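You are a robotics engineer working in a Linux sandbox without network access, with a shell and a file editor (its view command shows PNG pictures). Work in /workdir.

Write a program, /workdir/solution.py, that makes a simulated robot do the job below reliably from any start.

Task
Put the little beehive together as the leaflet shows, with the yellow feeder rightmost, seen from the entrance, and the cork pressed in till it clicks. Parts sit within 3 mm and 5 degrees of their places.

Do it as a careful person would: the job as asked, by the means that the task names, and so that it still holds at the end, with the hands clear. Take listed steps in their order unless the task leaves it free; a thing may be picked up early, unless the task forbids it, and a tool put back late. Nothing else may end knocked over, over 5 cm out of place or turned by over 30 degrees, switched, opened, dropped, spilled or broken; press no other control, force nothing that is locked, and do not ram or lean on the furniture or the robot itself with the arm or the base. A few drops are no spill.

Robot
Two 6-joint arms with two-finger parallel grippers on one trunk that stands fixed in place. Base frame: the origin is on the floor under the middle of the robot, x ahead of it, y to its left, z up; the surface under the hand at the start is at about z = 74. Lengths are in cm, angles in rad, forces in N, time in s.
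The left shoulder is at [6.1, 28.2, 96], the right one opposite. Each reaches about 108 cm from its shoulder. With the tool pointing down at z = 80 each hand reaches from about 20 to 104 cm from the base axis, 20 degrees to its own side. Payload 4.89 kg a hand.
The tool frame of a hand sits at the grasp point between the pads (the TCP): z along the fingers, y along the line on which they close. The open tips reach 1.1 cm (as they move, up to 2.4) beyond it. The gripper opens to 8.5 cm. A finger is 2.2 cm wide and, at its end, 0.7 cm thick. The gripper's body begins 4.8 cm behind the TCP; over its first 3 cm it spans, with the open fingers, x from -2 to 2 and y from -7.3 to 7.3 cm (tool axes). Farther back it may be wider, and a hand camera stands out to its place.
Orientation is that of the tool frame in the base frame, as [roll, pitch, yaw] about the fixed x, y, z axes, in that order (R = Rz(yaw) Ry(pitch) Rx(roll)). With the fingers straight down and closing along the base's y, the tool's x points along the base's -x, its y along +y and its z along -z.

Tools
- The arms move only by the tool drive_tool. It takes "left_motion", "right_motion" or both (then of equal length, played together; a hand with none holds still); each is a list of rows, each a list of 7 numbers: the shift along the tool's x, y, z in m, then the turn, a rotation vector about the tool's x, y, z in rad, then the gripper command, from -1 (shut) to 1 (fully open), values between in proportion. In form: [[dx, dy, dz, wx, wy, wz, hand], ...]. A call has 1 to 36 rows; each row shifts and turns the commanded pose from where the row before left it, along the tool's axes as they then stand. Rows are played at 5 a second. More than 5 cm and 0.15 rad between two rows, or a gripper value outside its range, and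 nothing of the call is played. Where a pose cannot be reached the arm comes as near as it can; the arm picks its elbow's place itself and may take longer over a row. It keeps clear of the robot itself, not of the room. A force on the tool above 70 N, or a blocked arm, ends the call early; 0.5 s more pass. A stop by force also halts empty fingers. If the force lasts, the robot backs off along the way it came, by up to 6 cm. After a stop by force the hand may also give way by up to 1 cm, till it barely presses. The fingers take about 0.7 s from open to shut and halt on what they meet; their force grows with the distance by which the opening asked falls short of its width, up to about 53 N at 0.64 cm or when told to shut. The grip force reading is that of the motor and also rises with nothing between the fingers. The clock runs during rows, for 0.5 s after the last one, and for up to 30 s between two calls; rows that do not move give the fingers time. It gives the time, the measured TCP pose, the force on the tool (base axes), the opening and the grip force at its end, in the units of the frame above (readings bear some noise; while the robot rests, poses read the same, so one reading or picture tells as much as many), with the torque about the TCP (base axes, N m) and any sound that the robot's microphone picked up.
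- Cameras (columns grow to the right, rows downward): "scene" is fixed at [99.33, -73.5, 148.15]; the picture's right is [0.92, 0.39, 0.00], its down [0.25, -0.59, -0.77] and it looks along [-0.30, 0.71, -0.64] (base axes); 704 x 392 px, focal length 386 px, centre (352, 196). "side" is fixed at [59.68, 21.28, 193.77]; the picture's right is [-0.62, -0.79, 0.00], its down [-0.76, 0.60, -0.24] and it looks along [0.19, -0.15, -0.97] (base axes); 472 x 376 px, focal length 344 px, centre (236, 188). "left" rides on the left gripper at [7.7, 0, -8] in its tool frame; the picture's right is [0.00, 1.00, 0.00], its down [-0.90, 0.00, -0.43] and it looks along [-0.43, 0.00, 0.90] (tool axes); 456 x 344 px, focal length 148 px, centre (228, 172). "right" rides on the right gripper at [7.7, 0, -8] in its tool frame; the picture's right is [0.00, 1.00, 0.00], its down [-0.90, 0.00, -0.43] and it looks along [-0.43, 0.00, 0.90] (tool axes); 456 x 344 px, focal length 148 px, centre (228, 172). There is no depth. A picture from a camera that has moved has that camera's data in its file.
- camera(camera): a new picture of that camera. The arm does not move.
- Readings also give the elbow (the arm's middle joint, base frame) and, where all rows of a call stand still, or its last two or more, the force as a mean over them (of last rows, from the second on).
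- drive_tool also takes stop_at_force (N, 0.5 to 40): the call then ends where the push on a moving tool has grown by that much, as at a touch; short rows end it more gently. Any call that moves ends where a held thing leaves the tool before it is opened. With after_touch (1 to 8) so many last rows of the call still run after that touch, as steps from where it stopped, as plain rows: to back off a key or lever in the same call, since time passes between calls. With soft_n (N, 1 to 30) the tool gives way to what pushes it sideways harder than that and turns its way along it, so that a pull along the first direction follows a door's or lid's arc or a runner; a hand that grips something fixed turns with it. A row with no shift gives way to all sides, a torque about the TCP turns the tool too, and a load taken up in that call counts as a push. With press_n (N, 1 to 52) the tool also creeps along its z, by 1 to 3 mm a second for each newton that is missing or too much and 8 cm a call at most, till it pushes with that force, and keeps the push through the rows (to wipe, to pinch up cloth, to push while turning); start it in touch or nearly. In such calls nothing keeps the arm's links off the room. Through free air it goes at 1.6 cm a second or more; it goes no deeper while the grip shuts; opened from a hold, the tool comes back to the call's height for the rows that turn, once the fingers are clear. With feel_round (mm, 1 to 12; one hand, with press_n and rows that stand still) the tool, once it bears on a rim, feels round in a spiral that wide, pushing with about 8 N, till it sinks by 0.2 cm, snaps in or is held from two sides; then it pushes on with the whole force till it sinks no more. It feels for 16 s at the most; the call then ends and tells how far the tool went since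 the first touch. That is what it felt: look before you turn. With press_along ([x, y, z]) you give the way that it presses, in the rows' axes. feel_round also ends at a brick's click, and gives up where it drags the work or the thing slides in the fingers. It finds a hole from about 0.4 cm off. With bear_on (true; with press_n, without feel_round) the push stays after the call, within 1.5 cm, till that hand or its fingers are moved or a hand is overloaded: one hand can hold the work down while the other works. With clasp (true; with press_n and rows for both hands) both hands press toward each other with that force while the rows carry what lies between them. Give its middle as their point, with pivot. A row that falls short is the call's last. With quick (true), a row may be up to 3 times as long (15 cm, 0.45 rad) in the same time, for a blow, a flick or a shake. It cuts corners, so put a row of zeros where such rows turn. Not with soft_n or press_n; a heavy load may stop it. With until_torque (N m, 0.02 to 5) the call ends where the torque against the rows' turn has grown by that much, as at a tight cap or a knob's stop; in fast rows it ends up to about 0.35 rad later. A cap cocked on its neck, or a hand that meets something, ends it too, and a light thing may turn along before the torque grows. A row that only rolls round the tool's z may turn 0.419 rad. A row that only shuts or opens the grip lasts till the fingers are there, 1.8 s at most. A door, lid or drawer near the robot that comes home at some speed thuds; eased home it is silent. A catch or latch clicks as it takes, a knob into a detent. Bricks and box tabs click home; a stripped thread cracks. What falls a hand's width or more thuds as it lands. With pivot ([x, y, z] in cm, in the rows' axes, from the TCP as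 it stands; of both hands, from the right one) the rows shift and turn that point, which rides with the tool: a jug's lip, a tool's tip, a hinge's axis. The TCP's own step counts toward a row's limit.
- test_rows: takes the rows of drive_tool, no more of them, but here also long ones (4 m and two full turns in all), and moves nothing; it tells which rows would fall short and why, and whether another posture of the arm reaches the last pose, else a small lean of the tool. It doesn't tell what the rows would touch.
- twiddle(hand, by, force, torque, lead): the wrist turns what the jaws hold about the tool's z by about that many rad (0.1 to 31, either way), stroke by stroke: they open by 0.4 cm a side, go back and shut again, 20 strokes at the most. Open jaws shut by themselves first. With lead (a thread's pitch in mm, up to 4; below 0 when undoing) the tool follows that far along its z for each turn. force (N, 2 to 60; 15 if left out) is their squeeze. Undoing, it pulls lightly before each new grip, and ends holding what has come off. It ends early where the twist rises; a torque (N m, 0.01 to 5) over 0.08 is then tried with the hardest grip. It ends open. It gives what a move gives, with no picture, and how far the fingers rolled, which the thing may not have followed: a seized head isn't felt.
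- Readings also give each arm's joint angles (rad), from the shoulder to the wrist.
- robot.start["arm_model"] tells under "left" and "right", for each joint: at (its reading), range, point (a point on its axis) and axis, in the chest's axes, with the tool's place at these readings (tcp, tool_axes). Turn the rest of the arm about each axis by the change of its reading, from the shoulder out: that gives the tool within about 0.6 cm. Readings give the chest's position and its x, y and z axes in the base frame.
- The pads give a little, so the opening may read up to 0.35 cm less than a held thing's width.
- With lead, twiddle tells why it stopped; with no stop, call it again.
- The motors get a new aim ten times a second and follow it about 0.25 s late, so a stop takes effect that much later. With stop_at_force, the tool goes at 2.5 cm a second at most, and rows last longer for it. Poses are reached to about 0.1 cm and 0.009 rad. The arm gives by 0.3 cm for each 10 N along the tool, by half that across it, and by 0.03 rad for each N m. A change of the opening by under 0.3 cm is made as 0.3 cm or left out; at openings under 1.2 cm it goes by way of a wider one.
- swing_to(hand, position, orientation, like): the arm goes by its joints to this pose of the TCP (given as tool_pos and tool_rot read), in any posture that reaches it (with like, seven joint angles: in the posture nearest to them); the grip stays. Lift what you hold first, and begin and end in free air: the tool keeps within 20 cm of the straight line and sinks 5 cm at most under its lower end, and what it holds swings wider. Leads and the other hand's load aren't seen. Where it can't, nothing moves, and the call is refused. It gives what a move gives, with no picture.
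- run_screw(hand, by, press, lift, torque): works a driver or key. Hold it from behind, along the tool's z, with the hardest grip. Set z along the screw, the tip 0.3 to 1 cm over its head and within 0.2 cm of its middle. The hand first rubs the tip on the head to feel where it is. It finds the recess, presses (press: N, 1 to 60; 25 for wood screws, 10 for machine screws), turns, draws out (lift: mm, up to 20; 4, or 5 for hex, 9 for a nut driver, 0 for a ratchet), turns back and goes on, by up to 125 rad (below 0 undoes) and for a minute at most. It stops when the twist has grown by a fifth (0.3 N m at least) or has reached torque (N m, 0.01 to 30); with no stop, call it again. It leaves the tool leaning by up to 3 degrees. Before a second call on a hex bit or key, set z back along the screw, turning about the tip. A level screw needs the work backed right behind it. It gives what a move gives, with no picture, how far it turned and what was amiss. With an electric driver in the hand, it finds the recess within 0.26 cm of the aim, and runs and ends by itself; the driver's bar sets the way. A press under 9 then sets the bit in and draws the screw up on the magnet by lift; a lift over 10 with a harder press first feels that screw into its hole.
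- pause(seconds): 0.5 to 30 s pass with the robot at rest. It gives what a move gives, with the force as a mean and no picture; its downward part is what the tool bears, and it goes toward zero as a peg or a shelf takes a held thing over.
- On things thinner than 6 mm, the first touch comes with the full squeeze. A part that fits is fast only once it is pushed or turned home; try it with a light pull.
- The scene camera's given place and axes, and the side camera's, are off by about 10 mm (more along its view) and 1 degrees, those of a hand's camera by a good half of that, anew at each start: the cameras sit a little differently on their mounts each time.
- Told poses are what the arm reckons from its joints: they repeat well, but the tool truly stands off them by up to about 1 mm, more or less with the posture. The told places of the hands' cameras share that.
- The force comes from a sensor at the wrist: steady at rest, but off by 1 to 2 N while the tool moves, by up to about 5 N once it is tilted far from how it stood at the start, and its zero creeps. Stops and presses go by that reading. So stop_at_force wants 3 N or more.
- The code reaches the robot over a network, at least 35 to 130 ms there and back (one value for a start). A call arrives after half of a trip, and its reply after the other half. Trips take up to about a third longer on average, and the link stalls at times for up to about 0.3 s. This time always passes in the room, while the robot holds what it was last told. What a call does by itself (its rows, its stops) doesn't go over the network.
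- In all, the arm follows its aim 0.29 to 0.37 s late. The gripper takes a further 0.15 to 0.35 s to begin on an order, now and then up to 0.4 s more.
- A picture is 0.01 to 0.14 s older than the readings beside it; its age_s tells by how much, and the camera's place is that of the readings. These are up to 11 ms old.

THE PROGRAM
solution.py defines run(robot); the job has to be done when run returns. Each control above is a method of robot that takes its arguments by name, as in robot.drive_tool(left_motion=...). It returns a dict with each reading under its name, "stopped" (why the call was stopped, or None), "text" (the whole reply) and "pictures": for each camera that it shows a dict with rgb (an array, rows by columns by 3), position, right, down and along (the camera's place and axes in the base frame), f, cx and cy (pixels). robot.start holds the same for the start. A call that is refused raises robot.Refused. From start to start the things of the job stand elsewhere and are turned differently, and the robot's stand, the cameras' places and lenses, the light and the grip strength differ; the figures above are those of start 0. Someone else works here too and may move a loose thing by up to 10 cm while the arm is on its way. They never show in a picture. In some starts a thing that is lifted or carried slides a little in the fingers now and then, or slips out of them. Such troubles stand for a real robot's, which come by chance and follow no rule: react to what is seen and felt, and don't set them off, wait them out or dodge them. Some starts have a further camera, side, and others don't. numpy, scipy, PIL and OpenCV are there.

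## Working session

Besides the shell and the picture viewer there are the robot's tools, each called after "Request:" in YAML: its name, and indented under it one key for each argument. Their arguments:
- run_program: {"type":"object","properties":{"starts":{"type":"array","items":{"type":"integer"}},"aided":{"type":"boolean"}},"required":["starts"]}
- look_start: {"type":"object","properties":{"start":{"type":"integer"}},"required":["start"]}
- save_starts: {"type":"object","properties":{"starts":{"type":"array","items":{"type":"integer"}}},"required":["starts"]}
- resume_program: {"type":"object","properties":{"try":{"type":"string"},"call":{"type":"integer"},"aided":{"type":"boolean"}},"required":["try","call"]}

Start 0 reads:
time_s: 0.0
left_tool_pos: [58.75, 28.78, 104.87]
left_tool_rot: [-3.142, 0.0, -3.141]
left_wrist_force: [0.0, 0.0, 0.0]
left_torque: [0.0, 0.0, 0.0]
left_width: 8.51
left_grasp_force: 0.1
left_joint angles: [-0.003, 0.108, 0.0, 1.7, 1.808, 1.571, -0.003]
left_elbow: [10.62, 41.28, 138.29]
right_tool_pos: [61.55, -21.38, 107.8]
right_tool_rot: [-3.142, -0.002, 3.14]
right_wrist_force: [0.0, 0.0, 0.0]
right_torque: [0.0, 0.0, 0.0]
right_width: 8.51
right_grasp_force: 0.2
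right_joint angles: [0.127, 0.213, 0.0, 1.501, 1.712, 1.571, 0.129]
right_elbow: [14.8, -40.2, 137.5]
chest position: [-0.02, -0.0, 96.01]
chest axes: [[1.0, -0.0004, 0.0], [0.0004, 1.0, 0.0], [0.0, 0.0, 1.0]]
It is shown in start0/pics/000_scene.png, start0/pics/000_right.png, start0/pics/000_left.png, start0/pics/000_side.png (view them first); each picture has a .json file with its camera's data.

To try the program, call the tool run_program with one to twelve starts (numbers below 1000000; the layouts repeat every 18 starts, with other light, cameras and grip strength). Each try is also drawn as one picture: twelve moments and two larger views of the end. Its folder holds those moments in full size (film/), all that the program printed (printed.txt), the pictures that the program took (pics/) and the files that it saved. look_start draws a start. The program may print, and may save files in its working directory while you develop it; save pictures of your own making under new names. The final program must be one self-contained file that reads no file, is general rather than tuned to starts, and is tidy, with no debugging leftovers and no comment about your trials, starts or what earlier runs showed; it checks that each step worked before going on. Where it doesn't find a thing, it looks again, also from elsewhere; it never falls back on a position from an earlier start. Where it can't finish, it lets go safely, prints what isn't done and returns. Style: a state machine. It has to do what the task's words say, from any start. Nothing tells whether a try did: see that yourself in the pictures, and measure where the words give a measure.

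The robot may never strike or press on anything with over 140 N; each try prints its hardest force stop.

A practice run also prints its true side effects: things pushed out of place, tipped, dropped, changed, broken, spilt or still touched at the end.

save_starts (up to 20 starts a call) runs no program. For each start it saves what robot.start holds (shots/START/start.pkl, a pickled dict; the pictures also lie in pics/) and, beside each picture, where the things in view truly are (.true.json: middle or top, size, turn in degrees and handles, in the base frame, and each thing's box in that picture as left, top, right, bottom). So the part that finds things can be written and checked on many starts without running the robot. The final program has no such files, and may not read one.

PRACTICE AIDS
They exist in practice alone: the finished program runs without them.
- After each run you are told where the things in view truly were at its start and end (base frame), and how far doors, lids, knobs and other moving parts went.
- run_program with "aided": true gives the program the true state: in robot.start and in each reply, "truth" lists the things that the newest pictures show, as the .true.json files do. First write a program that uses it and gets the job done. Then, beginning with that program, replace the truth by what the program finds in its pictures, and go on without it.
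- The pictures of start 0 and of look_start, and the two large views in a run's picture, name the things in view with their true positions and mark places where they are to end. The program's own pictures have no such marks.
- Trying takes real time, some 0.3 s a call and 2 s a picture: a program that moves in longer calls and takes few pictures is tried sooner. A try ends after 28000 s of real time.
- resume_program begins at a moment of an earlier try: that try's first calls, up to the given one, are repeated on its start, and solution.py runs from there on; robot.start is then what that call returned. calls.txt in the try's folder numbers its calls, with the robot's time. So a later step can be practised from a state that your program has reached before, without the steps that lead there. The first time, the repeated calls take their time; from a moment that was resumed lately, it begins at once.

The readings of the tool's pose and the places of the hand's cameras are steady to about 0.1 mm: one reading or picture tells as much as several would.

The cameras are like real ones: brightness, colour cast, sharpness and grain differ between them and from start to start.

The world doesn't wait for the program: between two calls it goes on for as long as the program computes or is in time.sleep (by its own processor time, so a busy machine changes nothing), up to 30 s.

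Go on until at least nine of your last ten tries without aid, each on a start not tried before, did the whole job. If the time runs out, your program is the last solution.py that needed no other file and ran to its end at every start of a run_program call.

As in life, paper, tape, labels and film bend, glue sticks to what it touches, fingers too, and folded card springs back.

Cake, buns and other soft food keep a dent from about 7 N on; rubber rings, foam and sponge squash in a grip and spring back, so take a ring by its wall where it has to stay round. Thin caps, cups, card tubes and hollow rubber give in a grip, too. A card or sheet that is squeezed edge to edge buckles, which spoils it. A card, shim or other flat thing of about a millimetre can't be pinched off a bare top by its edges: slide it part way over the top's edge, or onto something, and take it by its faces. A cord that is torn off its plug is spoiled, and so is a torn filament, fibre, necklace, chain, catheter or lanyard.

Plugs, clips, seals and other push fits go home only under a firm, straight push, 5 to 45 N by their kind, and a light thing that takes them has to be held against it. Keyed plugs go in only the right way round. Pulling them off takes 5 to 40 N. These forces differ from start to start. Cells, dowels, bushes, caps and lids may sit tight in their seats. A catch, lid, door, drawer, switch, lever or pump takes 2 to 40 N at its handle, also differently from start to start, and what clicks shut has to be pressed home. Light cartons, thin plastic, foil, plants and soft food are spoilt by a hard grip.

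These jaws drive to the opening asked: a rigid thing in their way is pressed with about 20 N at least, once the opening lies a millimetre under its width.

```bash
cd /workdir; ls -laR . | head -50; cat start0/pics/*.json; nproc; free -g; python3 -c "import numpy, scipy, cv2, PIL; print(numpy.__version__, scipy.__version__, cv2.__version__, PIL.__version__)"; python3 --version
```

```text
.:
total 16
drwxr-xr-x  4 agent agent 4096 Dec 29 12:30 .
drwxr-xr-x 22 root  root  4096 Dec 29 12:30 ..
drwxr-xr-x  2 agent agent 4096 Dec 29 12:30 pics
drwxr-xr-x  3 agent agent 4096 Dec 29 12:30 start0

./pics:
total 8
drwxr-xr-x 2 agent agent 4096 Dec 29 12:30 .
drwxr-xr-x 4 agent agent 4096 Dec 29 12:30 ..

./start0:
total 12
drwxr-xr-x 3 agent agent 4096 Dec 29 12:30 .
drwxr-xr-x 4 agent agent 4096 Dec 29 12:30 ..
drwxr-xr-x 2 agent agent 4096 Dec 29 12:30 pics

./start0/pics:
total 1228
drwxr-xr-x 2 agent agent   4096 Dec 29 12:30 .
drwxr-xr-x 3 agent agent   4096 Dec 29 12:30 ..
-rw-r--r-- 1 agent agent    193 Jan  1  1970 000_left.json
-rw-r--r-- 1 agent agent 249372 Jan  1  1970 000_left.png
-rw-r--r-- 1 agent agent    195 Jan  1  1970 000_right.json
-rw-r--r-- 1 agent agent 230855 Jan  1  1970 000_right.png
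-rw-r--r-- 1 agent agent    193 Jan  1  1970 000_scene.json
-rw-r--r-- 1 agent agent 444152 Jan  1  1970 000_scene.png
-rw-r--r-- 1 agent agent    196 Jan  1  1970 000_side.json
-rw-r--r-- 1 agent agent 300546 Jan  1  1970 000_side.png
{"position": [51.04, 28.81, 112.85], "right": [0.0019, 1.0, 0.0014], "down": [0.9016, -0.0023, 0.4324], "along": [0.4324, 0.0004, -0.9016], "f": 147.5, "cx": 228.0, "cy": 172.0, "age_s": 0.019}{"position": [53.88, -21.32, 115.73], "right": [0.0037, 1.0, 0.0013], "down": [0.9026, -0.0039, 0.4304], "along": [0.4304, -0.0004, -0.9026], "f": 147.5, "cx": 228.0, "cy": 172.0, "age_s": 0.018}{"position": [99.33, -73.5, 148.15], "right": [0.9198, 0.3925, 0.0], "down": [0.2518, -0.59, -0.7671], "along": [-0.3011, 0.7056, -0.6415], "f": 385.8, "cx": 352.0, "cy": 196.0, "age_s": 0.027}{"position": [59.68, 21.28, 193.77], "right": [-0.6183, -0.7859, 0.0], "down": [-0.7629, 0.6002, -0.2405], "along": [0.189, -0.1487, -0.9706], "f": 344.5, "cx": 236.0, "cy": 188.0, "age_s": 0.018}2
               total        used        free      shared  buff/cache   available
Mem:               3           0           3           0           0           3
Swap:              0           0           0
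2.3.5 1.16.1 4.12.0 12.3.0
Python 3.13.15
```

View /workdir/start0/pics/000_scene.png

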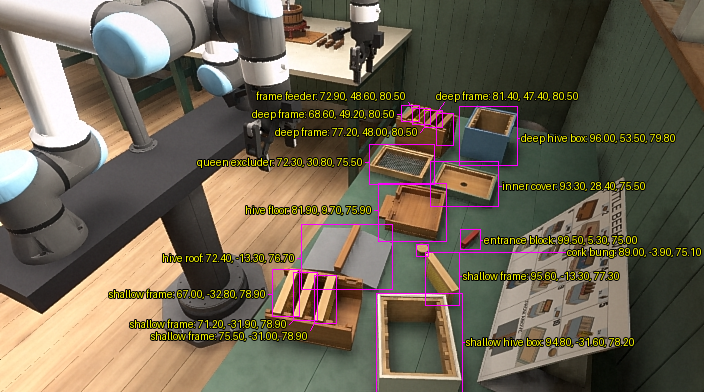

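View /workdir/start0/pics/000_right.png

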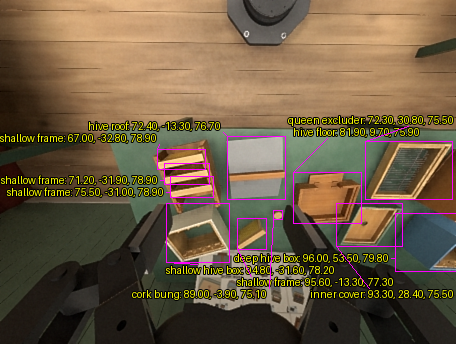

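View /workdir/start0/pics/000_left.png

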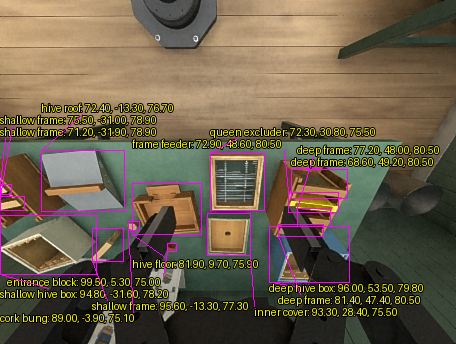

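View /workdir/start0/pics/000_side.png

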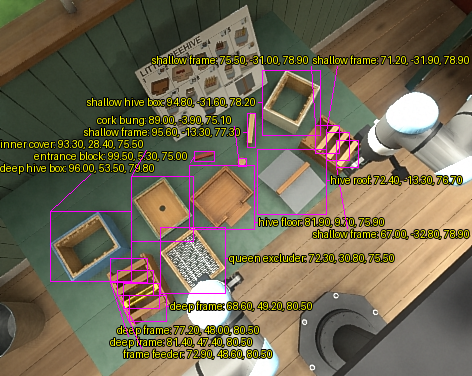

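Request:
save_starts:
  starts: [0,1,2,3,4,5,6,7,8,9,10,11,12,13,14,15,16,17]

```text
shots/0: start.pkl, pics/000_scene.true.json, pics/000_right.true.json, pics/000_left.true.json, pics/000_side.true.json
shots/1: start.pkl, pics/000_scene.true.json, pics/000_right.true.json, pics/000_left.true.json, pics/000_side.true.json
shots/2: start.pkl, pics/000_scene.true.json, pics/000_right.true.json, pics/000_left.true.json, pics/000_side.true.json
shots/3: start.pkl, pics/000_scene.true.json, pics/000_right.true.json, pics/000_left.true.json, pics/000_side.true.json
shots/4: start.pkl, pics/000_scene.true.json, pics/000_right.true.json, pics/000_left.true.json, pics/000_side.true.json
shots/5: start.pkl, pics/000_scene.true.json, pics/000_right.true.json, pics/000_left.true.json, pics/000_side.true.json
shots/6: start.pkl, pics/000_scene.true.json, pics/000_right.true.json, pics/000_left.true.json, pics/000_side.true.json
shots/7: start.pkl, pics/000_scene.true.json, pics/000_right.true.json, pics/000_left.true.json, pics/000_side.true.json
shots/8: start.pkl, pics/000_scene.true.json, pics/000_right.true.json, pics/000_left.true.json, pics/000_side.true.json
shots/9: start.pkl, pics/000_scene.true.json, pics/000_right.true.json, pics/000_left.true.json, pics/000_side.true.json
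shots/10: start.pkl, pics/000_scene.true.json, pics/000_right.true.json, pics/000_left.true.json, pics/000_side.true.json
shots/11: start.pkl, pics/000_scene.true.json, pics/000_right.true.json, pics/000_left.true.json, pics/000_side.true.json
shots/12: start.pkl, pics/000_scene.true.json, pics/000_right.true.json, pics/000_left.true.json, pics/000_side.true.json
shots/13: start.pkl, pics/000_scene.true.json, pics/000_right.true.json, pics/000_left.true.json, pics/000_side.true.json
shots/14: start.pkl, pics/000_scene.true.json, pics/000_right.true.json, pics/000_left.true.json, pics/000_side.true.json
shots/15: start.pkl, pics/000_scene.true.json, pics/000_right.true.json, pics/000_left.true.json, pics/000_side.true.json
shots/16: start.pkl, pics/000_scene.true.json, pics/000_right.true.json, pics/000_left.true.json, pics/000_side.true.json
shots/17: start.pkl, pics/000_scene.true.json, pics/000_right.true.json, pics/000_left.true.json, pics/000_side.true.json
```

```bash
cd /workdir; ls shots/0 shots/0/pics; cat shots/0/pics/000_side.true.json; echo; python3 -c "
import pickle
s=pickle.load(open('shots/0/start.pkl','rb'))
for k,v in s.items():
    if k=='pictures':
        for c,p in v.items(): print(c,{a:(b if a!='rgb' else b.shape) for a,b in p.items()})
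    else: print(k,':',v)
"
```

```text
shots/0:
pics
start.pkl

shots/0/pics:
000_left.json
000_left.png
000_left.true.json
000_right.json
000_right.png
000_right.true.json
000_scene.json
000_scene.png
000_scene.true.json
000_side.json
000_side.png
000_side.true.json
{"time_s": 0.0, "things": [{"name": "hive floor", "centre": [81.9, 9.7, 75.9], "size": [17.6, 17.0, 3.8], "yaw": -85.0, "tilt": 0, "foot_top_z": [74.0, 77.8], "box": [189, 165, 254, 229]}, {"name": "entrance block", "centre": [99.5, 5.3, 75.0], "size": [7.0, 1.2, 2.0], "yaw": 68.0, "tilt": 0, "foot_top_z": [74.0, 75.9], "box": [194, 151, 214, 161]}, {"name": "deep hive box", "centre": [96.0, 53.5, 79.8], "size": [17.6, 14.0, 11.6], "yaw": 87.0, "tilt": 0, "foot_top_z": [74.0, 85.6], "box": [50, 211, 131, 281]}, {"name": "deep frame", "centre": [68.6, 49.2, 80.5], "size": [1.8, 11.4, 9.8], "yaw": -8.0, "tilt": 0, "foot_top_z": [75.6, 85.4], "box": [129, 295, 166, 321]}, {"name": "deep frame", "centre": [77.2, 48.0, 80.5], "size": [1.8, 11.4, 9.8], "yaw": -8.0, "tilt": 0, "foot_top_z": [75.6, 85.4], "box": [117, 270, 153, 295]}, {"name": "deep frame", "centre": [81.4, 47.4, 80.5], "size": [1.8, 11.4, 9.8], "yaw": -8.0, "tilt": 0, "foot_top_z": [75.6, 85.4], "box": [110, 258, 147, 282]}, {"name": "frame feeder", "centre": [72.9, 48.6, 80.5], "size": [1.8, 11.4, 9.8], "yaw": -8.0, "tilt": 0, "foot_top_z": [75.6, 85.4], "box": [123, 283, 159, 308]}, {"name": "queen excluder", "centre": [72.3, 30.8, 75.5], "size": [17.6, 14.0, 3.0], "yaw": 0.0, "tilt": 0, "foot_top_z": [74.0, 77.0], "box": [160, 227, 225, 293]}, {"name": "shallow hive box", "centre": [94.8, -31.6, 78.2], "size": [17.6, 14.0, 8.4], "yaw": 112.0, "tilt": 0, "foot_top_z": [74.0, 82.4], "box": [262, 70, 320, 135]}, {"name": "shallow frame", "centre":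 [67.0, -32.8, 78.9], "size": [1.8, 11.4, 6.6], "yaw": 12.0, "tilt": 0, "foot_top_z": [75.6, 82.2], "box": [336, 140, 358, 167]}, {"name": "shallow frame", "centre": [71.2, -31.9, 78.9], "size": [1.8, 11.4, 6.6], "yaw": 12.0, "tilt": 0, "foot_top_z": [75.6, 82.2], "box": [326, 132, 349, 160]}, {"name": "shallow frame", "centre": [75.5, -31.0, 78.9], "size": [1.8, 11.4, 6.6], "yaw": 12.0, "tilt": 0, "foot_top_z": [75.6, 82.2], "box": [315, 125, 339, 153]}, {"name": "shallow frame", "centre": [95.6, -13.3, 77.3], "size": [1.8, 11.4, 6.6], "yaw": 45.0, "tilt": 0, "foot_top_z": [74.0, 80.6], "box": [247, 113, 255, 147]}, {"name": "inner cover", "centre": [93.3, 28.4, 75.5], "size": [17.6, 14.0, 3.0], "yaw": -2.0, "tilt": 0, "foot_top_z": [74.0, 77.0], "box": [131, 176, 193, 241]}, {"name": "hive roof", "centre": [72.4, -13.3, 76.7], "size": [19.2, 15.2, 5.4], "yaw": 5.0, "tilt": 0, "foot_top_z": [74.0, 79.4], "box": [257, 149, 326, 214]}, {"name": "cork bung", "centre": [89.0, -3.9, 75.1], "size": [3.0, 3.0, 2.1], "yaw": 4.0, "tilt": 0, "foot_top_z": [74.0, 76.1], "box": [238, 158, 246, 166]}]}
stopped : None
text : time_s: 0.0
left_tool_pos: [58.75, 28.78, 104.87]
left_tool_rot: [-3.142, 0.0, -3.141]
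left_wrist_force: [0.0, 0.0, 0.0]
left_torque: [0.0, 0.0, 0.0]
left_width: 8.51
left_grasp_force: 0.1
left_joint angles: [-0.003, 0.108, 0.0, 1.7, 1.808, 1.571, -0.003]
left_elbow: [10.62, 41.28, 138.29]
right_tool_pos: [61.55, -21.38, 107.8]
right_tool_rot: [-3.142, -0.002, 3.14]
right_wrist_force: [0.0, 0.0, 0.0]
right_torque: [0.0, 0.0, 0.0]
right_width: 8.51
right_grasp_force: 0.2
right_joint angles: [0.127, 0.213, 0.0, 1.501, 1.712, 1.571, 0.129]
right_elbow: [14.8, -40.2, 137.5]
chest position: [-0.02, -0.0, 96.01]
chest axes: [[1.0, -0.0004, 0.0], [0.0004, 1.0, 0.0], [0.0, 0.0, 1.0]]
time_s : 0.0
left_tool_pos : [58.75, 28.78, 104.87]
left_tool_rot : [-3.142, 0.0, -3.141]
left_wrist_force : [0.0, 0.0, 0.0]
left_torque : [0.0, 0.0, 0.0]
left_width : 8.51
left_grasp_force : 0.1
left_joint angles : [-0.003, 0.108, 0.0, 1.7, 1.808, 1.571, -0.003]
left_elbow : [10.62, 41.28, 138.29]
right_tool_pos : [61.55, -21.38, 107.8]
right_tool_rot : [-3.142, -0.002, 3.14]
right_wrist_force : [0.0, 0.0, 0.0]
right_torque : [0.0, 0.0, 0.0]
right_width : 8.51
right_grasp_force : 0.2
right_joint angles : [0.127, 0.213, 0.0, 1.501, 1.712, 1.571, 0.129]
right_elbow : [14.8, -40.2, 137.5]
chest position : [-0.02, -0.0, 96.01]
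chest axes : [[1.0, -0.0004, 0.0], [0.0004, 1.0, 0.0], [0.0, 0.0, 1.0]]
scene {'position': array([ 99.33, -73.5 , 148.15]), 'right': array([0.9198, 0.3925, 0.    ]), 'down': array([ 0.2518, -0.59  , -0.7671]), 'along': array([-0.3011,  0.7056, -0.6415]), 'f': 385.8, 'cx': 352.0, 'cy': 196.0, 'age_s': 0.027, 'rgb': (392, 704, 3)}
right {'position': array([ 53.88, -21.32, 115.73]), 'right': array([0.0037, 1.    , 0.0013]), 'down': array([ 0.9026, -0.0039,  0.4304]), 'along': array([ 4.304e-01, -4.000e-04, -9.026e-01]), 'f': 147.5, 'cx': 228.0, 'cy': 172.0, 'age_s': 0.018, 'rgb': (344, 456, 3)}
left {'position': array([ 51.04,  28.81, 112.85]), 'right': array([0.0019, 1.    , 0.0014]), 'down': array([ 0.9016, -0.0023,  0.4324]), 'along': array([ 4.324e-01,  4.000e-04, -9.016e-01]), 'f': 147.5, 'cx': 228.0, 'cy': 172.0, 'age_s': 0.019, 'rgb': (344, 456, 3)}
side {'position': array([ 59.68,  21.28, 193.77]), 'right': array([-0.6183, -0.7859,  0.    ]), 'down': array([-0.7629,  0.6002, -0.2405]), 'along': array([ 0.189 , -0.1487, -0.9706]), 'f': 344.5, 'cx': 236.0, 'cy': 188.0, 'age_s': 0.018, 'rgb': (376, 472, 3)}
arm_model : {'left': {'at': [-0.00367, 0.10786, 0.0, 1.6996, 1.80816, 1.57062, -0.00401], 'range': [[-2.96706, 2.96706], [-1.65806, 1.95477], [0.0, 0.0], [0.03491, 2.86234], [-1.15192, 4.76475], [-2.96706, 2.96706], [-3.05433, 3.05433]], 'point': [[6.0, 42.0, 0.0], [6.05, 28.2, 0.0], [6.05, 28.2, 0.0], [10.58, 41.32, 42.25], [48.68, 41.46, 33.07], [48.73, 28.76, 33.07], [58.74, 28.8, 23.07]], 'axis': [[0.0, 0.0, -1.0], [-0.0038, 1.0, 0.0], [0.0, 0.0, 0.0], [-0.0038, 1.0, 0.0], [0.0038, -1.0, 0.0], [1.0, 0.0038, 0.0008], [-0.0008, 0.0001, 1.0]], 'slides': [False, False, False, False, False, False, False], 'tcp': [58.75, 28.79, 8.87], 'tool_axes': [[-1.0, 0.0002, -0.0008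], [0.0002, 1.0, -0.0001], [0.0008, -0.0001, -1.0]]}, 'right': {'at': [0.12758, 0.21241, 0.0, 1.50029, 1.71147, 1.57062, 0.12985], 'range': [[-2.96706, 2.96706], [-1.65806, 1.95477], [0.0, 0.0], [0.03491, 2.86234], [-1.15192, 4.76475], [-2.96706, 2.96706], [-3.05433, 3.05433]], 'point': [[6.0, -42.0, 0.0], [4.24, -28.31, 0.0], [4.24, -28.31, 0.0], [14.8, -40.17, 41.54], [53.29, -35.22, 36.0], [51.67, -22.63, 36.0], [61.58, -21.35, 25.99]], 'axis': [[0.0, 0.0, 1.0], [-0.1273, 0.9919, 0.0], [0.0, 0.0, 0.0], [-0.1273, 0.9919, 0.0], [0.1273, -0.9919, 0.0], [-0.9919, -0.1273, 0.0012], [-0.0012, 0.0, -1.0]], 'slides': [False, False, False, False, False, False, False], 'tcp': [61.56, -21.35, 11.79], 'tool_axes': [[-1.0, 0.0021, 0.0012], [0.0021, 1.0, 0.0], [-0.0012, 0.0, -1.0]]}}
```

```bash
cd /workdir; mkdir -p dev; cat > dev/truths.py <<'E'
import json,pickle,glob,sys
def truth(s):
    d={}
    out=[]
    for f in glob.glob(f'/workdir/shots/{s}/pics/*.true.json'):
        for t in json.load(open(f))['things']:
            k=(t['name'],tuple(t['centre']))
            if k not in d:
                d[k]=1; out.append(t)
    return sorted(out,key=lambda t:t['name'])
if __name__=='__main__':
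  for s in range(18):
    st=pickle.load(open(f'/workdir/shots/{s}/start.pkl','rb'))
    print('---',s,st['left_tool_pos'],st['right_tool_pos'],st['chest position'],[(c,p['rgb'].shape[:2],p['f']) for c,p in st['pictures'].items()])
    if s<6:
      for t in truth(s):
        print('  ',t['name'],t['centre'],t['size'],t['yaw'],t['tilt'],t['foot_top_z'], [k for k in t if k not in('name','centre','size','yaw','tilt','foot_top_z','box')])
E
python3 dev/truths.py
```

```text
--- 0 [58.75, 28.78, 104.87] [61.55, -21.38, 107.8] [-0.02, -0.0, 96.01] [('scene', (392, 704), 385.8), ('right', (344, 456), 147.5), ('left', (344, 456), 147.5), ('side', (376, 472), 344.5)]
   cork bung [89.0, -3.9, 75.1] [3.0, 3.0, 2.1] 4.0 0 [74.0, 76.1] []
   deep frame [68.6, 49.2, 80.5] [1.8, 11.4, 9.8] -8.0 0 [75.6, 85.4] []
   deep frame [77.2, 48.0, 80.5] [1.8, 11.4, 9.8] -8.0 0 [75.6, 85.4] []
   deep frame [81.4, 47.4, 80.5] [1.8, 11.4, 9.8] -8.0 0 [75.6, 85.4] []
   deep hive box [96.0, 53.5, 79.8] [17.6, 14.0, 11.6] 87.0 0 [74.0, 85.6] []
   entrance block [99.5, 5.3, 75.0] [7.0, 1.2, 2.0] 68.0 0 [74.0, 75.9] []
   frame feeder [72.9, 48.6, 80.5] [1.8, 11.4, 9.8] -8.0 0 [75.6, 85.4] []
   hive floor [81.9, 9.7, 75.9] [17.6, 17.0, 3.8] -85.0 0 [74.0, 77.8] []
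   hive roof [72.4, -13.3, 76.7] [19.2, 15.2, 5.4] 5.0 0 [74.0, 79.4] []
   inner cover [93.3, 28.4, 75.5] [17.6, 14.0, 3.0] -2.0 0 [74.0, 77.0] []
   queen excluder [72.3, 30.8, 75.5] [17.6, 14.0, 3.0] 0.0 0 [74.0, 77.0] []
   shallow frame [67.0, -32.8, 78.9] [1.8, 11.4, 6.6] 12.0 0 [75.6, 82.2] []
   shallow frame [71.2, -31.9, 78.9] [1.8, 11.4, 6.6] 12.0 0 [75.6, 82.2] []
   shallow frame [75.5, -31.0, 78.9] [1.8, 11.4, 6.6] 12.0 0 [75.6, 82.2] []
   shallow frame [95.6, -13.3, 77.3] [1.8, 11.4, 6.6] 45.0 0 [74.0, 80.6] []
   shallow hive box [94.8, -31.6, 78.2] [17.6, 14.0, 8.4] 112.0 0 [74.0, 82.4] []
--- 1 [59.06, 24.52, 107.25] [54.38, -13.49, 104.48] [0.02, -0.0, 95.99] [('scene', (392, 704), 392.7), ('right', (344, 456), 147.5), ('left', (344, 456), 147.5), ('side', (376, 472), 335.2)]
   cork bung [66.5, 12.5, 75.1] [3.0, 3.0, 2.1] 102.0 0 [74.0, 76.1] []
   deep frame [66.4, 41.4, 80.5] [1.8, 11.4, 9.8] -8.0 0 [75.6, 85.4] []
   deep frame [74.9, 40.2, 80.5] [1.8, 11.4, 9.8] -8.0 0 [75.6, 85.4] []
   deep frame [79.2, 39.6, 80.5] [1.8, 11.4, 9.8] -8.0 0 [75.6, 85.4] []
   deep hive box [99.0, 42.8, 79.8] [17.6, 14.0, 11.6] -18.0 0 [74.0, 85.6] []
   entrance block [64.3, -1.4, 75.0] [7.0, 1.2, 2.0] -119.0 0 [74.0, 75.9] []
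   frame feeder [70.7, 40.8, 80.5] [1.8, 11.4, 9.8] -8.0 0 [75.6, 85.4] []
   hive floor [84.3, -0.5, 75.9] [17.6, 17.0, 3.8] -93.0 0 [74.0, 77.8] []
   hive roof [74.0, -20.8, 76.7] [19.2, 15.2, 5.4] 3.0 0 [74.0, 79.4] []
   inner cover [96.5, 21.6, 75.5] [17.6, 14.0, 3.0] 28.0 0 [74.0, 77.0] []
   queen excluder [74.0, 23.7, 75.5] [17.6, 14.0, 3.0] -5.0 0 [74.0, 77.0] []
   shallow frame [64.2, -41.7, 77.3] [1.8, 11.4, 6.6] -5.0 0 [74.0, 80.6] []
   shallow frame [92.1, -19.7, 77.3] [1.8, 11.4, 6.6] 28.0 0 [74.0, 80.6] []
   shallow frame [77.1, -40.2, 78.9] [1.8, 11.4, 6.6] -12.0 0 [75.6, 82.2] []
   shallow frame [101.3, -9.7, 77.3] [1.8, 11.4, 6.6] 168.0 0 [74.0, 80.6] []
   shallow hive box [96.4, -43.1, 78.2] [17.6, 14.0, 8.4] -94.0 0 [74.0, 82.4] []
--- 2 [69.49, 38.4, 102.65] [63.05, -21.63, 109.03] [-0.01, -0.0, 95.99] [('scene', (392, 704), 352.0), ('right', (344, 456), 147.5), ('left', (344, 456), 147.5), ('side', (376, 472), 311.6)]
   cork bung [65.0, 12.0, 75.1] [3.0, 3.0, 2.1] 175.0 0 [74.0, 76.1] []
   deep frame [70.6, 43.7, 80.5] [1.8, 11.4, 9.8] -20.0 0 [75.6, 85.4] []
   deep frame [78.7, 40.8, 80.5] [1.8, 11.4, 9.8] -20.0 0 [75.6, 85.4] []
   deep frame [82.7, 39.3, 80.5] [1.8, 11.4, 9.8] -20.0 0 [75.6, 85.4] []
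   deep hive box [101.1, 49.0, 79.8] [17.6, 14.0, 11.6] 103.0 0 [74.0, 85.6] []
   entrance block [63.2, -0.9, 75.0] [7.0, 1.2, 2.0] -89.0 0 [74.0, 75.9] []
   frame feeder [74.6, 42.2, 80.5] [1.8, 11.4, 9.8] -20.0 0 [75.6, 85.4] []
   hive floor [80.5, 5.4, 75.9] [17.6, 17.0, 3.8] 84.0 0 [74.0, 77.8] []
   hive roof [72.7, -14.8, 76.7] [19.2, 15.2, 5.4] 3.0 0 [74.0, 79.4] []
   inner cover [105.0, 18.4, 75.5] [17.6, 14.0, 3.0] 2.0 0 [74.0, 77.0] []
   queen excluder [73.3, 24.0, 75.5] [17.6, 14.0, 3.0] 0.0 0 [74.0, 77.0] []
   shallow frame [68.1, -31.9, 78.9] [1.8, 11.4, 6.6] -10.0 0 [75.6, 82.2] []
   shallow frame [72.4, -32.6, 78.9] [1.8, 11.4, 6.6] -10.0 0 [75.6, 82.2] []
   shallow frame [76.6, -33.4, 78.9] [1.8, 11.4, 6.6] -10.0 0 [75.6, 82.2] []
   shallow frame [93.2, -16.9, 77.3] [1.8, 11.4, 6.6] 144.0 0 [74.0, 80.6] []
   shallow hive box [97.1, -35.0, 78.2] [17.6, 14.0, 8.4] -151.0 0 [74.0, 82.4] []
--- 3 [61.42, 21.68, 99.44] [54.88, -31.07, 103.89] [-0.0, 0.0, 95.99] [('scene', (392, 704), 353.6), ('right', (344, 456), 147.5), ('left', (344, 456), 147.5), ('side', (376, 472), 337.4)]
   cork bung [90.7, -16.2, 75.1] [3.0, 3.0, 2.1] 48.0 0 [74.0, 76.1] []
   deep frame [70.3, 38.5, 80.5] [1.8, 11.4, 9.8] -9.0 0 [75.6, 85.4] []
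   deep frame [78.7, 37.1, 80.5] [1.8, 11.4, 9.8] -9.0 0 [75.6, 85.4] []
   deep frame [83.0, 36.5, 80.5] [1.8, 11.4, 9.8] -9.0 0 [75.6, 85.4] []
   deep hive box [99.3, 41.4, 79.8] [17.6, 14.0, 11.6] 26.0 0 [74.0, 85.6] []
   entrance block [66.0, 7.7, 75.0] [7.0, 1.2, 2.0] -170.0 0 [74.0, 75.9] []
   frame feeder [74.5, 37.8, 80.5] [1.8, 11.4, 9.8] -9.0 0 [75.6, 85.4] []
   hive floor [83.5, 0.0, 75.9] [17.6, 17.0, 3.8] -90.0 0 [74.0, 77.8] []
   hive roof [74.5, -19.5, 76.7] [19.2, 15.2, 5.4] 0.0 0 [74.0, 79.4] []
   inner cover [105.5, 11.6, 75.5] [17.6, 14.0, 3.0] -162.0 0 [74.0, 77.0] []
   queen excluder [74.9, 19.6, 75.5] [17.6, 14.0, 3.0] 7.0 0 [74.0, 77.0] []
   shallow frame [69.3, -45.7, 77.3] [1.8, 11.4, 6.6] -100.0 0 [74.0, 80.6] []
   shallow frame [62.4, -26.7, 77.3] [1.8, 11.4, 6.6] 177.0 0 [74.0, 80.6] []
   shallow frame [98.1, -15.9, 77.3] [1.8, 11.4, 6.6] -157.0 0 [74.0, 80.6] []
   shallow frame [79.8, -36.5, 78.9] [1.8, 11.4, 6.6] 0.0 0 [75.6, 82.2] []
   shallow hive box [94.9, -39.8, 78.2] [17.6, 14.0, 8.4] 117.0 0 [74.0, 82.4] []
--- 4 [52.54, 19.53, 109.18] [68.44, -36.3, 100.5] [-0.0, -0.01, 95.99] [('scene', (392, 704), 327.7), ('right', (344, 456), 147.5), ('left', (344, 456), 147.5), ('side', (376, 472), 372.1)]
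   cork bung [79.2, -4.9, 75.1] [3.0, 3.0, 2.1] 135.0 0 [74.0, 76.1] []
   deep frame [65.8, 37.5, 80.5] [1.8, 11.4, 9.8] 7.0 0 [75.6, 85.4] []
   deep frame [74.3, 38.5, 80.5] [1.8, 11.4, 9.8] 7.0 0 [75.6, 85.4] []
   deep frame [78.6, 39.0, 80.5] [1.8, 11.4, 9.8] 7.0 0 [75.6, 85.4] []
   deep hive box [102.8, 42.7, 79.8] [17.6, 14.0, 11.6] 118.0 0 [74.0, 85.6] []
   entrance block [72.2, 6.9, 75.0] [7.0, 1.2, 2.0] -155.0 0 [74.0, 75.9] []
   frame feeder [70.1, 38.0, 80.5] [1.8, 11.4, 9.8] 7.0 0 [75.6, 85.4] []
   hive floor [97.9, -2.5, 75.9] [17.6, 17.0, 3.8] -24.0 0 [74.0, 77.8] []
   hive roof [72.6, -18.6, 76.7] [19.2, 15.2, 5.4] -1.0 0 [74.0, 79.4] []
   inner cover [93.8, 20.4, 75.5] [17.6, 14.0, 3.0] 1.0 0 [74.0, 77.0] []
   queen excluder [71.0, 18.5, 75.5] [17.6, 14.0, 3.0] 0.0 0 [74.0, 77.0] []
   shallow frame [66.5, -36.3, 78.9] [1.8, 11.4, 6.6] -3.0 0 [75.6, 82.2] []
   shallow frame [70.8, -36.6, 78.9] [1.8, 11.4, 6.6] -3.0 0 [75.6, 82.2] []
   shallow frame [93.0, -20.7, 77.3] [1.8, 11.4, 6.6] -32.0 0 [74.0, 80.6] []
   shallow frame [79.4, -37.1, 78.9] [1.8, 11.4, 6.6] -3.0 0 [75.6, 82.2] []
   shallow hive box [98.1, -40.2, 78.2] [17.6, 14.0, 8.4] 151.0 0 [74.0, 82.4] []
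--- 5 [41.19, 57.78, 98.93] [57.25, -25.2, 103.67] [0.01, 0.02, 95.99] [('scene', (392, 704), 538.5), ('right', (344, 456), 147.5), ('left', (344, 456), 147.5), ('side', (376, 472), 427.6)]
   cork bung [69.4, -11.5, 75.1] [3.0, 3.0, 2.1] -72.0 0 [74.0, 76.1] []
   deep frame [68.0, 24.5, 80.5] [1.8, 11.4, 9.8] 9.0 0 [75.6, 85.4] []
   deep frame [76.5, 25.9, 80.5] [1.8, 11.4, 9.8] 9.0 0 [75.6, 85.4] []
   deep frame [80.8, 26.6, 80.5] [1.8, 11.4, 9.8] 9.0 0 [75.6, 85.4] []
   deep hive box [101.5, 34.5, 79.8] [17.6, 14.0, 11.6] -160.0 0 [74.0, 85.6] []
   entrance block [104.1, -3.5, 75.0] [7.0, 1.2, 2.0] -30.0 0 [74.0, 75.9] []
   frame feeder [72.3, 25.2, 80.5] [1.8, 11.4, 9.8] 9.0 0 [75.6, 85.4] []
   hive floor [86.7, -9.6, 75.9] [17.6, 17.0, 3.8] -95.0 0 [74.0, 77.8] []
   hive roof [75.9, -29.1, 76.7] [19.2, 15.2, 5.4] 1.0 0 [74.0, 79.4] []
   inner cover [98.4, 10.1, 75.5] [17.6, 14.0, 3.0] -6.0 0 [74.0, 77.0] []
   queen excluder [73.3, 9.0, 75.5] [17.6, 14.0, 3.0] 0.0 0 [74.0, 77.0] []
   shallow frame [63.7, -46.2, 78.4] [1.8, 11.4, 6.6] -155.0 6 [74.6, 82.2] []
   shallow frame [72.2, -55.8, 77.3] [1.8, 11.4, 6.6] 97.0 0 [74.0, 80.6] []
   shallow frame [76.7, -45.2, 78.1] [1.8, 11.4, 6.6] -90.0 0 [74.8, 81.4] []
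   shallow frame [92.6, -30.9, 77.3] [1.8, 11.4, 6.6] 56.0 0 [74.0, 80.6] []
   shallow hive box [93.3, -57.1, 78.2] [17.6, 14.0, 8.4] 168.0 0 [74.0, 82.4] []
--- 6 [68.56, 37.08, 100.58] [61.31, -23.42, 103.71] [-0.02, 0.0, 95.99] [('scene', (392, 704), 352.1), ('right', (344, 456), 147.5), ('left', (344, 456), 147.5), ('side', (376, 472), 344.0)]
--- 7 [50.29, 24.78, 105.01] [64.14, -21.64, 98.85] [0.01, -0.0, 95.99] [('scene', (392, 704), 337.8), ('right', (344, 456), 147.5), ('left', (344, 456), 147.5), ('side', (376, 472), 516.5)]
--- 8 [58.28, 18.12, 105.51] [60.25, -28.81, 101.27] [-0.0, -0.01, 96.02] [('scene', (392, 704), 516.0), ('right', (344, 456), 147.5), ('left', (344, 456), 147.5), ('side', (376, 472), 398.8)]
--- 9 [51.52, 22.12, 101.59] [55.94, -25.54, 100.22] [-0.02, 0.0, 96.01] [('scene', (392, 704), 333.0), ('right', (344, 456), 147.5), ('left', (344, 456), 147.5), ('side', (376, 472), 382.4)]
--- 10 [64.96, 31.35, 105.98] [55.54, -26.62, 103.03] [-0.0, -0.0, 96.02] [('scene', (392, 704), 391.8), ('right', (344, 456), 147.5), ('left', (344, 456), 147.5), ('side', (376, 472), 366.4)]
--- 11 [50.34, 32.79, 105.87] [63.88, -17.4, 103.01] [0.01, 0.02, 96.0] [('scene', (392, 704), 382.1), ('right', (344, 456), 147.5), ('left', (344, 456), 147.5), ('side', (376, 472), 401.7)]
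--- 12 [55.51, 32.56, 102.71] [55.31, -8.92, 106.37] [0.01, 0.01, 95.99] [('scene', (392, 704), 425.5), ('right', (344, 456), 147.5), ('left', (344, 456), 147.5), ('side', (376, 472), 381.1)]
--- 13 [60.76, 31.26, 100.8] [70.72, -23.95, 98.31] [-0.0, -0.0, 95.99] [('scene', (392, 704), 492.2), ('right', (344, 456), 147.5), ('left', (344, 456), 147.5), ('side', (376, 472), 516.5)]
--- 14 [68.3, 23.24, 101.73] [60.5, -26.51, 99.97] [-0.0, 0.0, 96.0] [('scene', (392, 704), 364.7), ('right', (344, 456), 147.5), ('left', (344, 456), 147.5), ('side', (376, 472), 456.1)]
--- 15 [53.94, 27.07, 101.29] [69.15, -28.0, 101.2] [0.01, 0.02, 96.01] [('scene', (392, 704), 483.5), ('right', (344, 456), 147.5), ('left', (344, 456), 147.5), ('side', (376, 472), 350.0)]
--- 16 [52.24, 20.3, 105.58] [68.46, -34.99, 98.44] [-0.0, -0.0, 96.01] [('scene', (392, 704), 365.9), ('right', (344, 456), 147.5), ('left', (344, 456), 147.5), ('side', (376, 472), 386.0)]
--- 17 [58.04, 28.94, 101.67] [67.16, -29.28, 105.56] [0.01, -0.01, 96.01] [('scene', (392, 704), 378.6), ('right', (344, 456), 147.5), ('left', (344, 456), 147.5), ('side', (376, 472), 384.4)]
```

```bash
cd /workdir; python3 -c "
from PIL import Image
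ims=[Image.open(f'shots/{s}/pics/000_scene.png') for s in range(18)]
print([i.size for i in ims])
W=Image.new('RGB',(704*3,400*3))
for k in range(9): W.paste(ims[k],(k%3*704,k//3*400))
W.save('dev/a.png')
W=Image.new('RGB',(704*3,400*3))
for k in range(9): W.paste(ims[k+9],(k%3*704,k//3*400))
W.save('dev/b.png')
"
```

```text
[(704, 392), (704, 392), (704, 392), (704, 392), (704, 392), (704, 392), (704, 392), (704, 392), (704, 392), (704, 392), (704, 392), (704, 392), (704, 392), (704, 392), (704, 392), (704, 392), (704, 392), (704, 392)]
```

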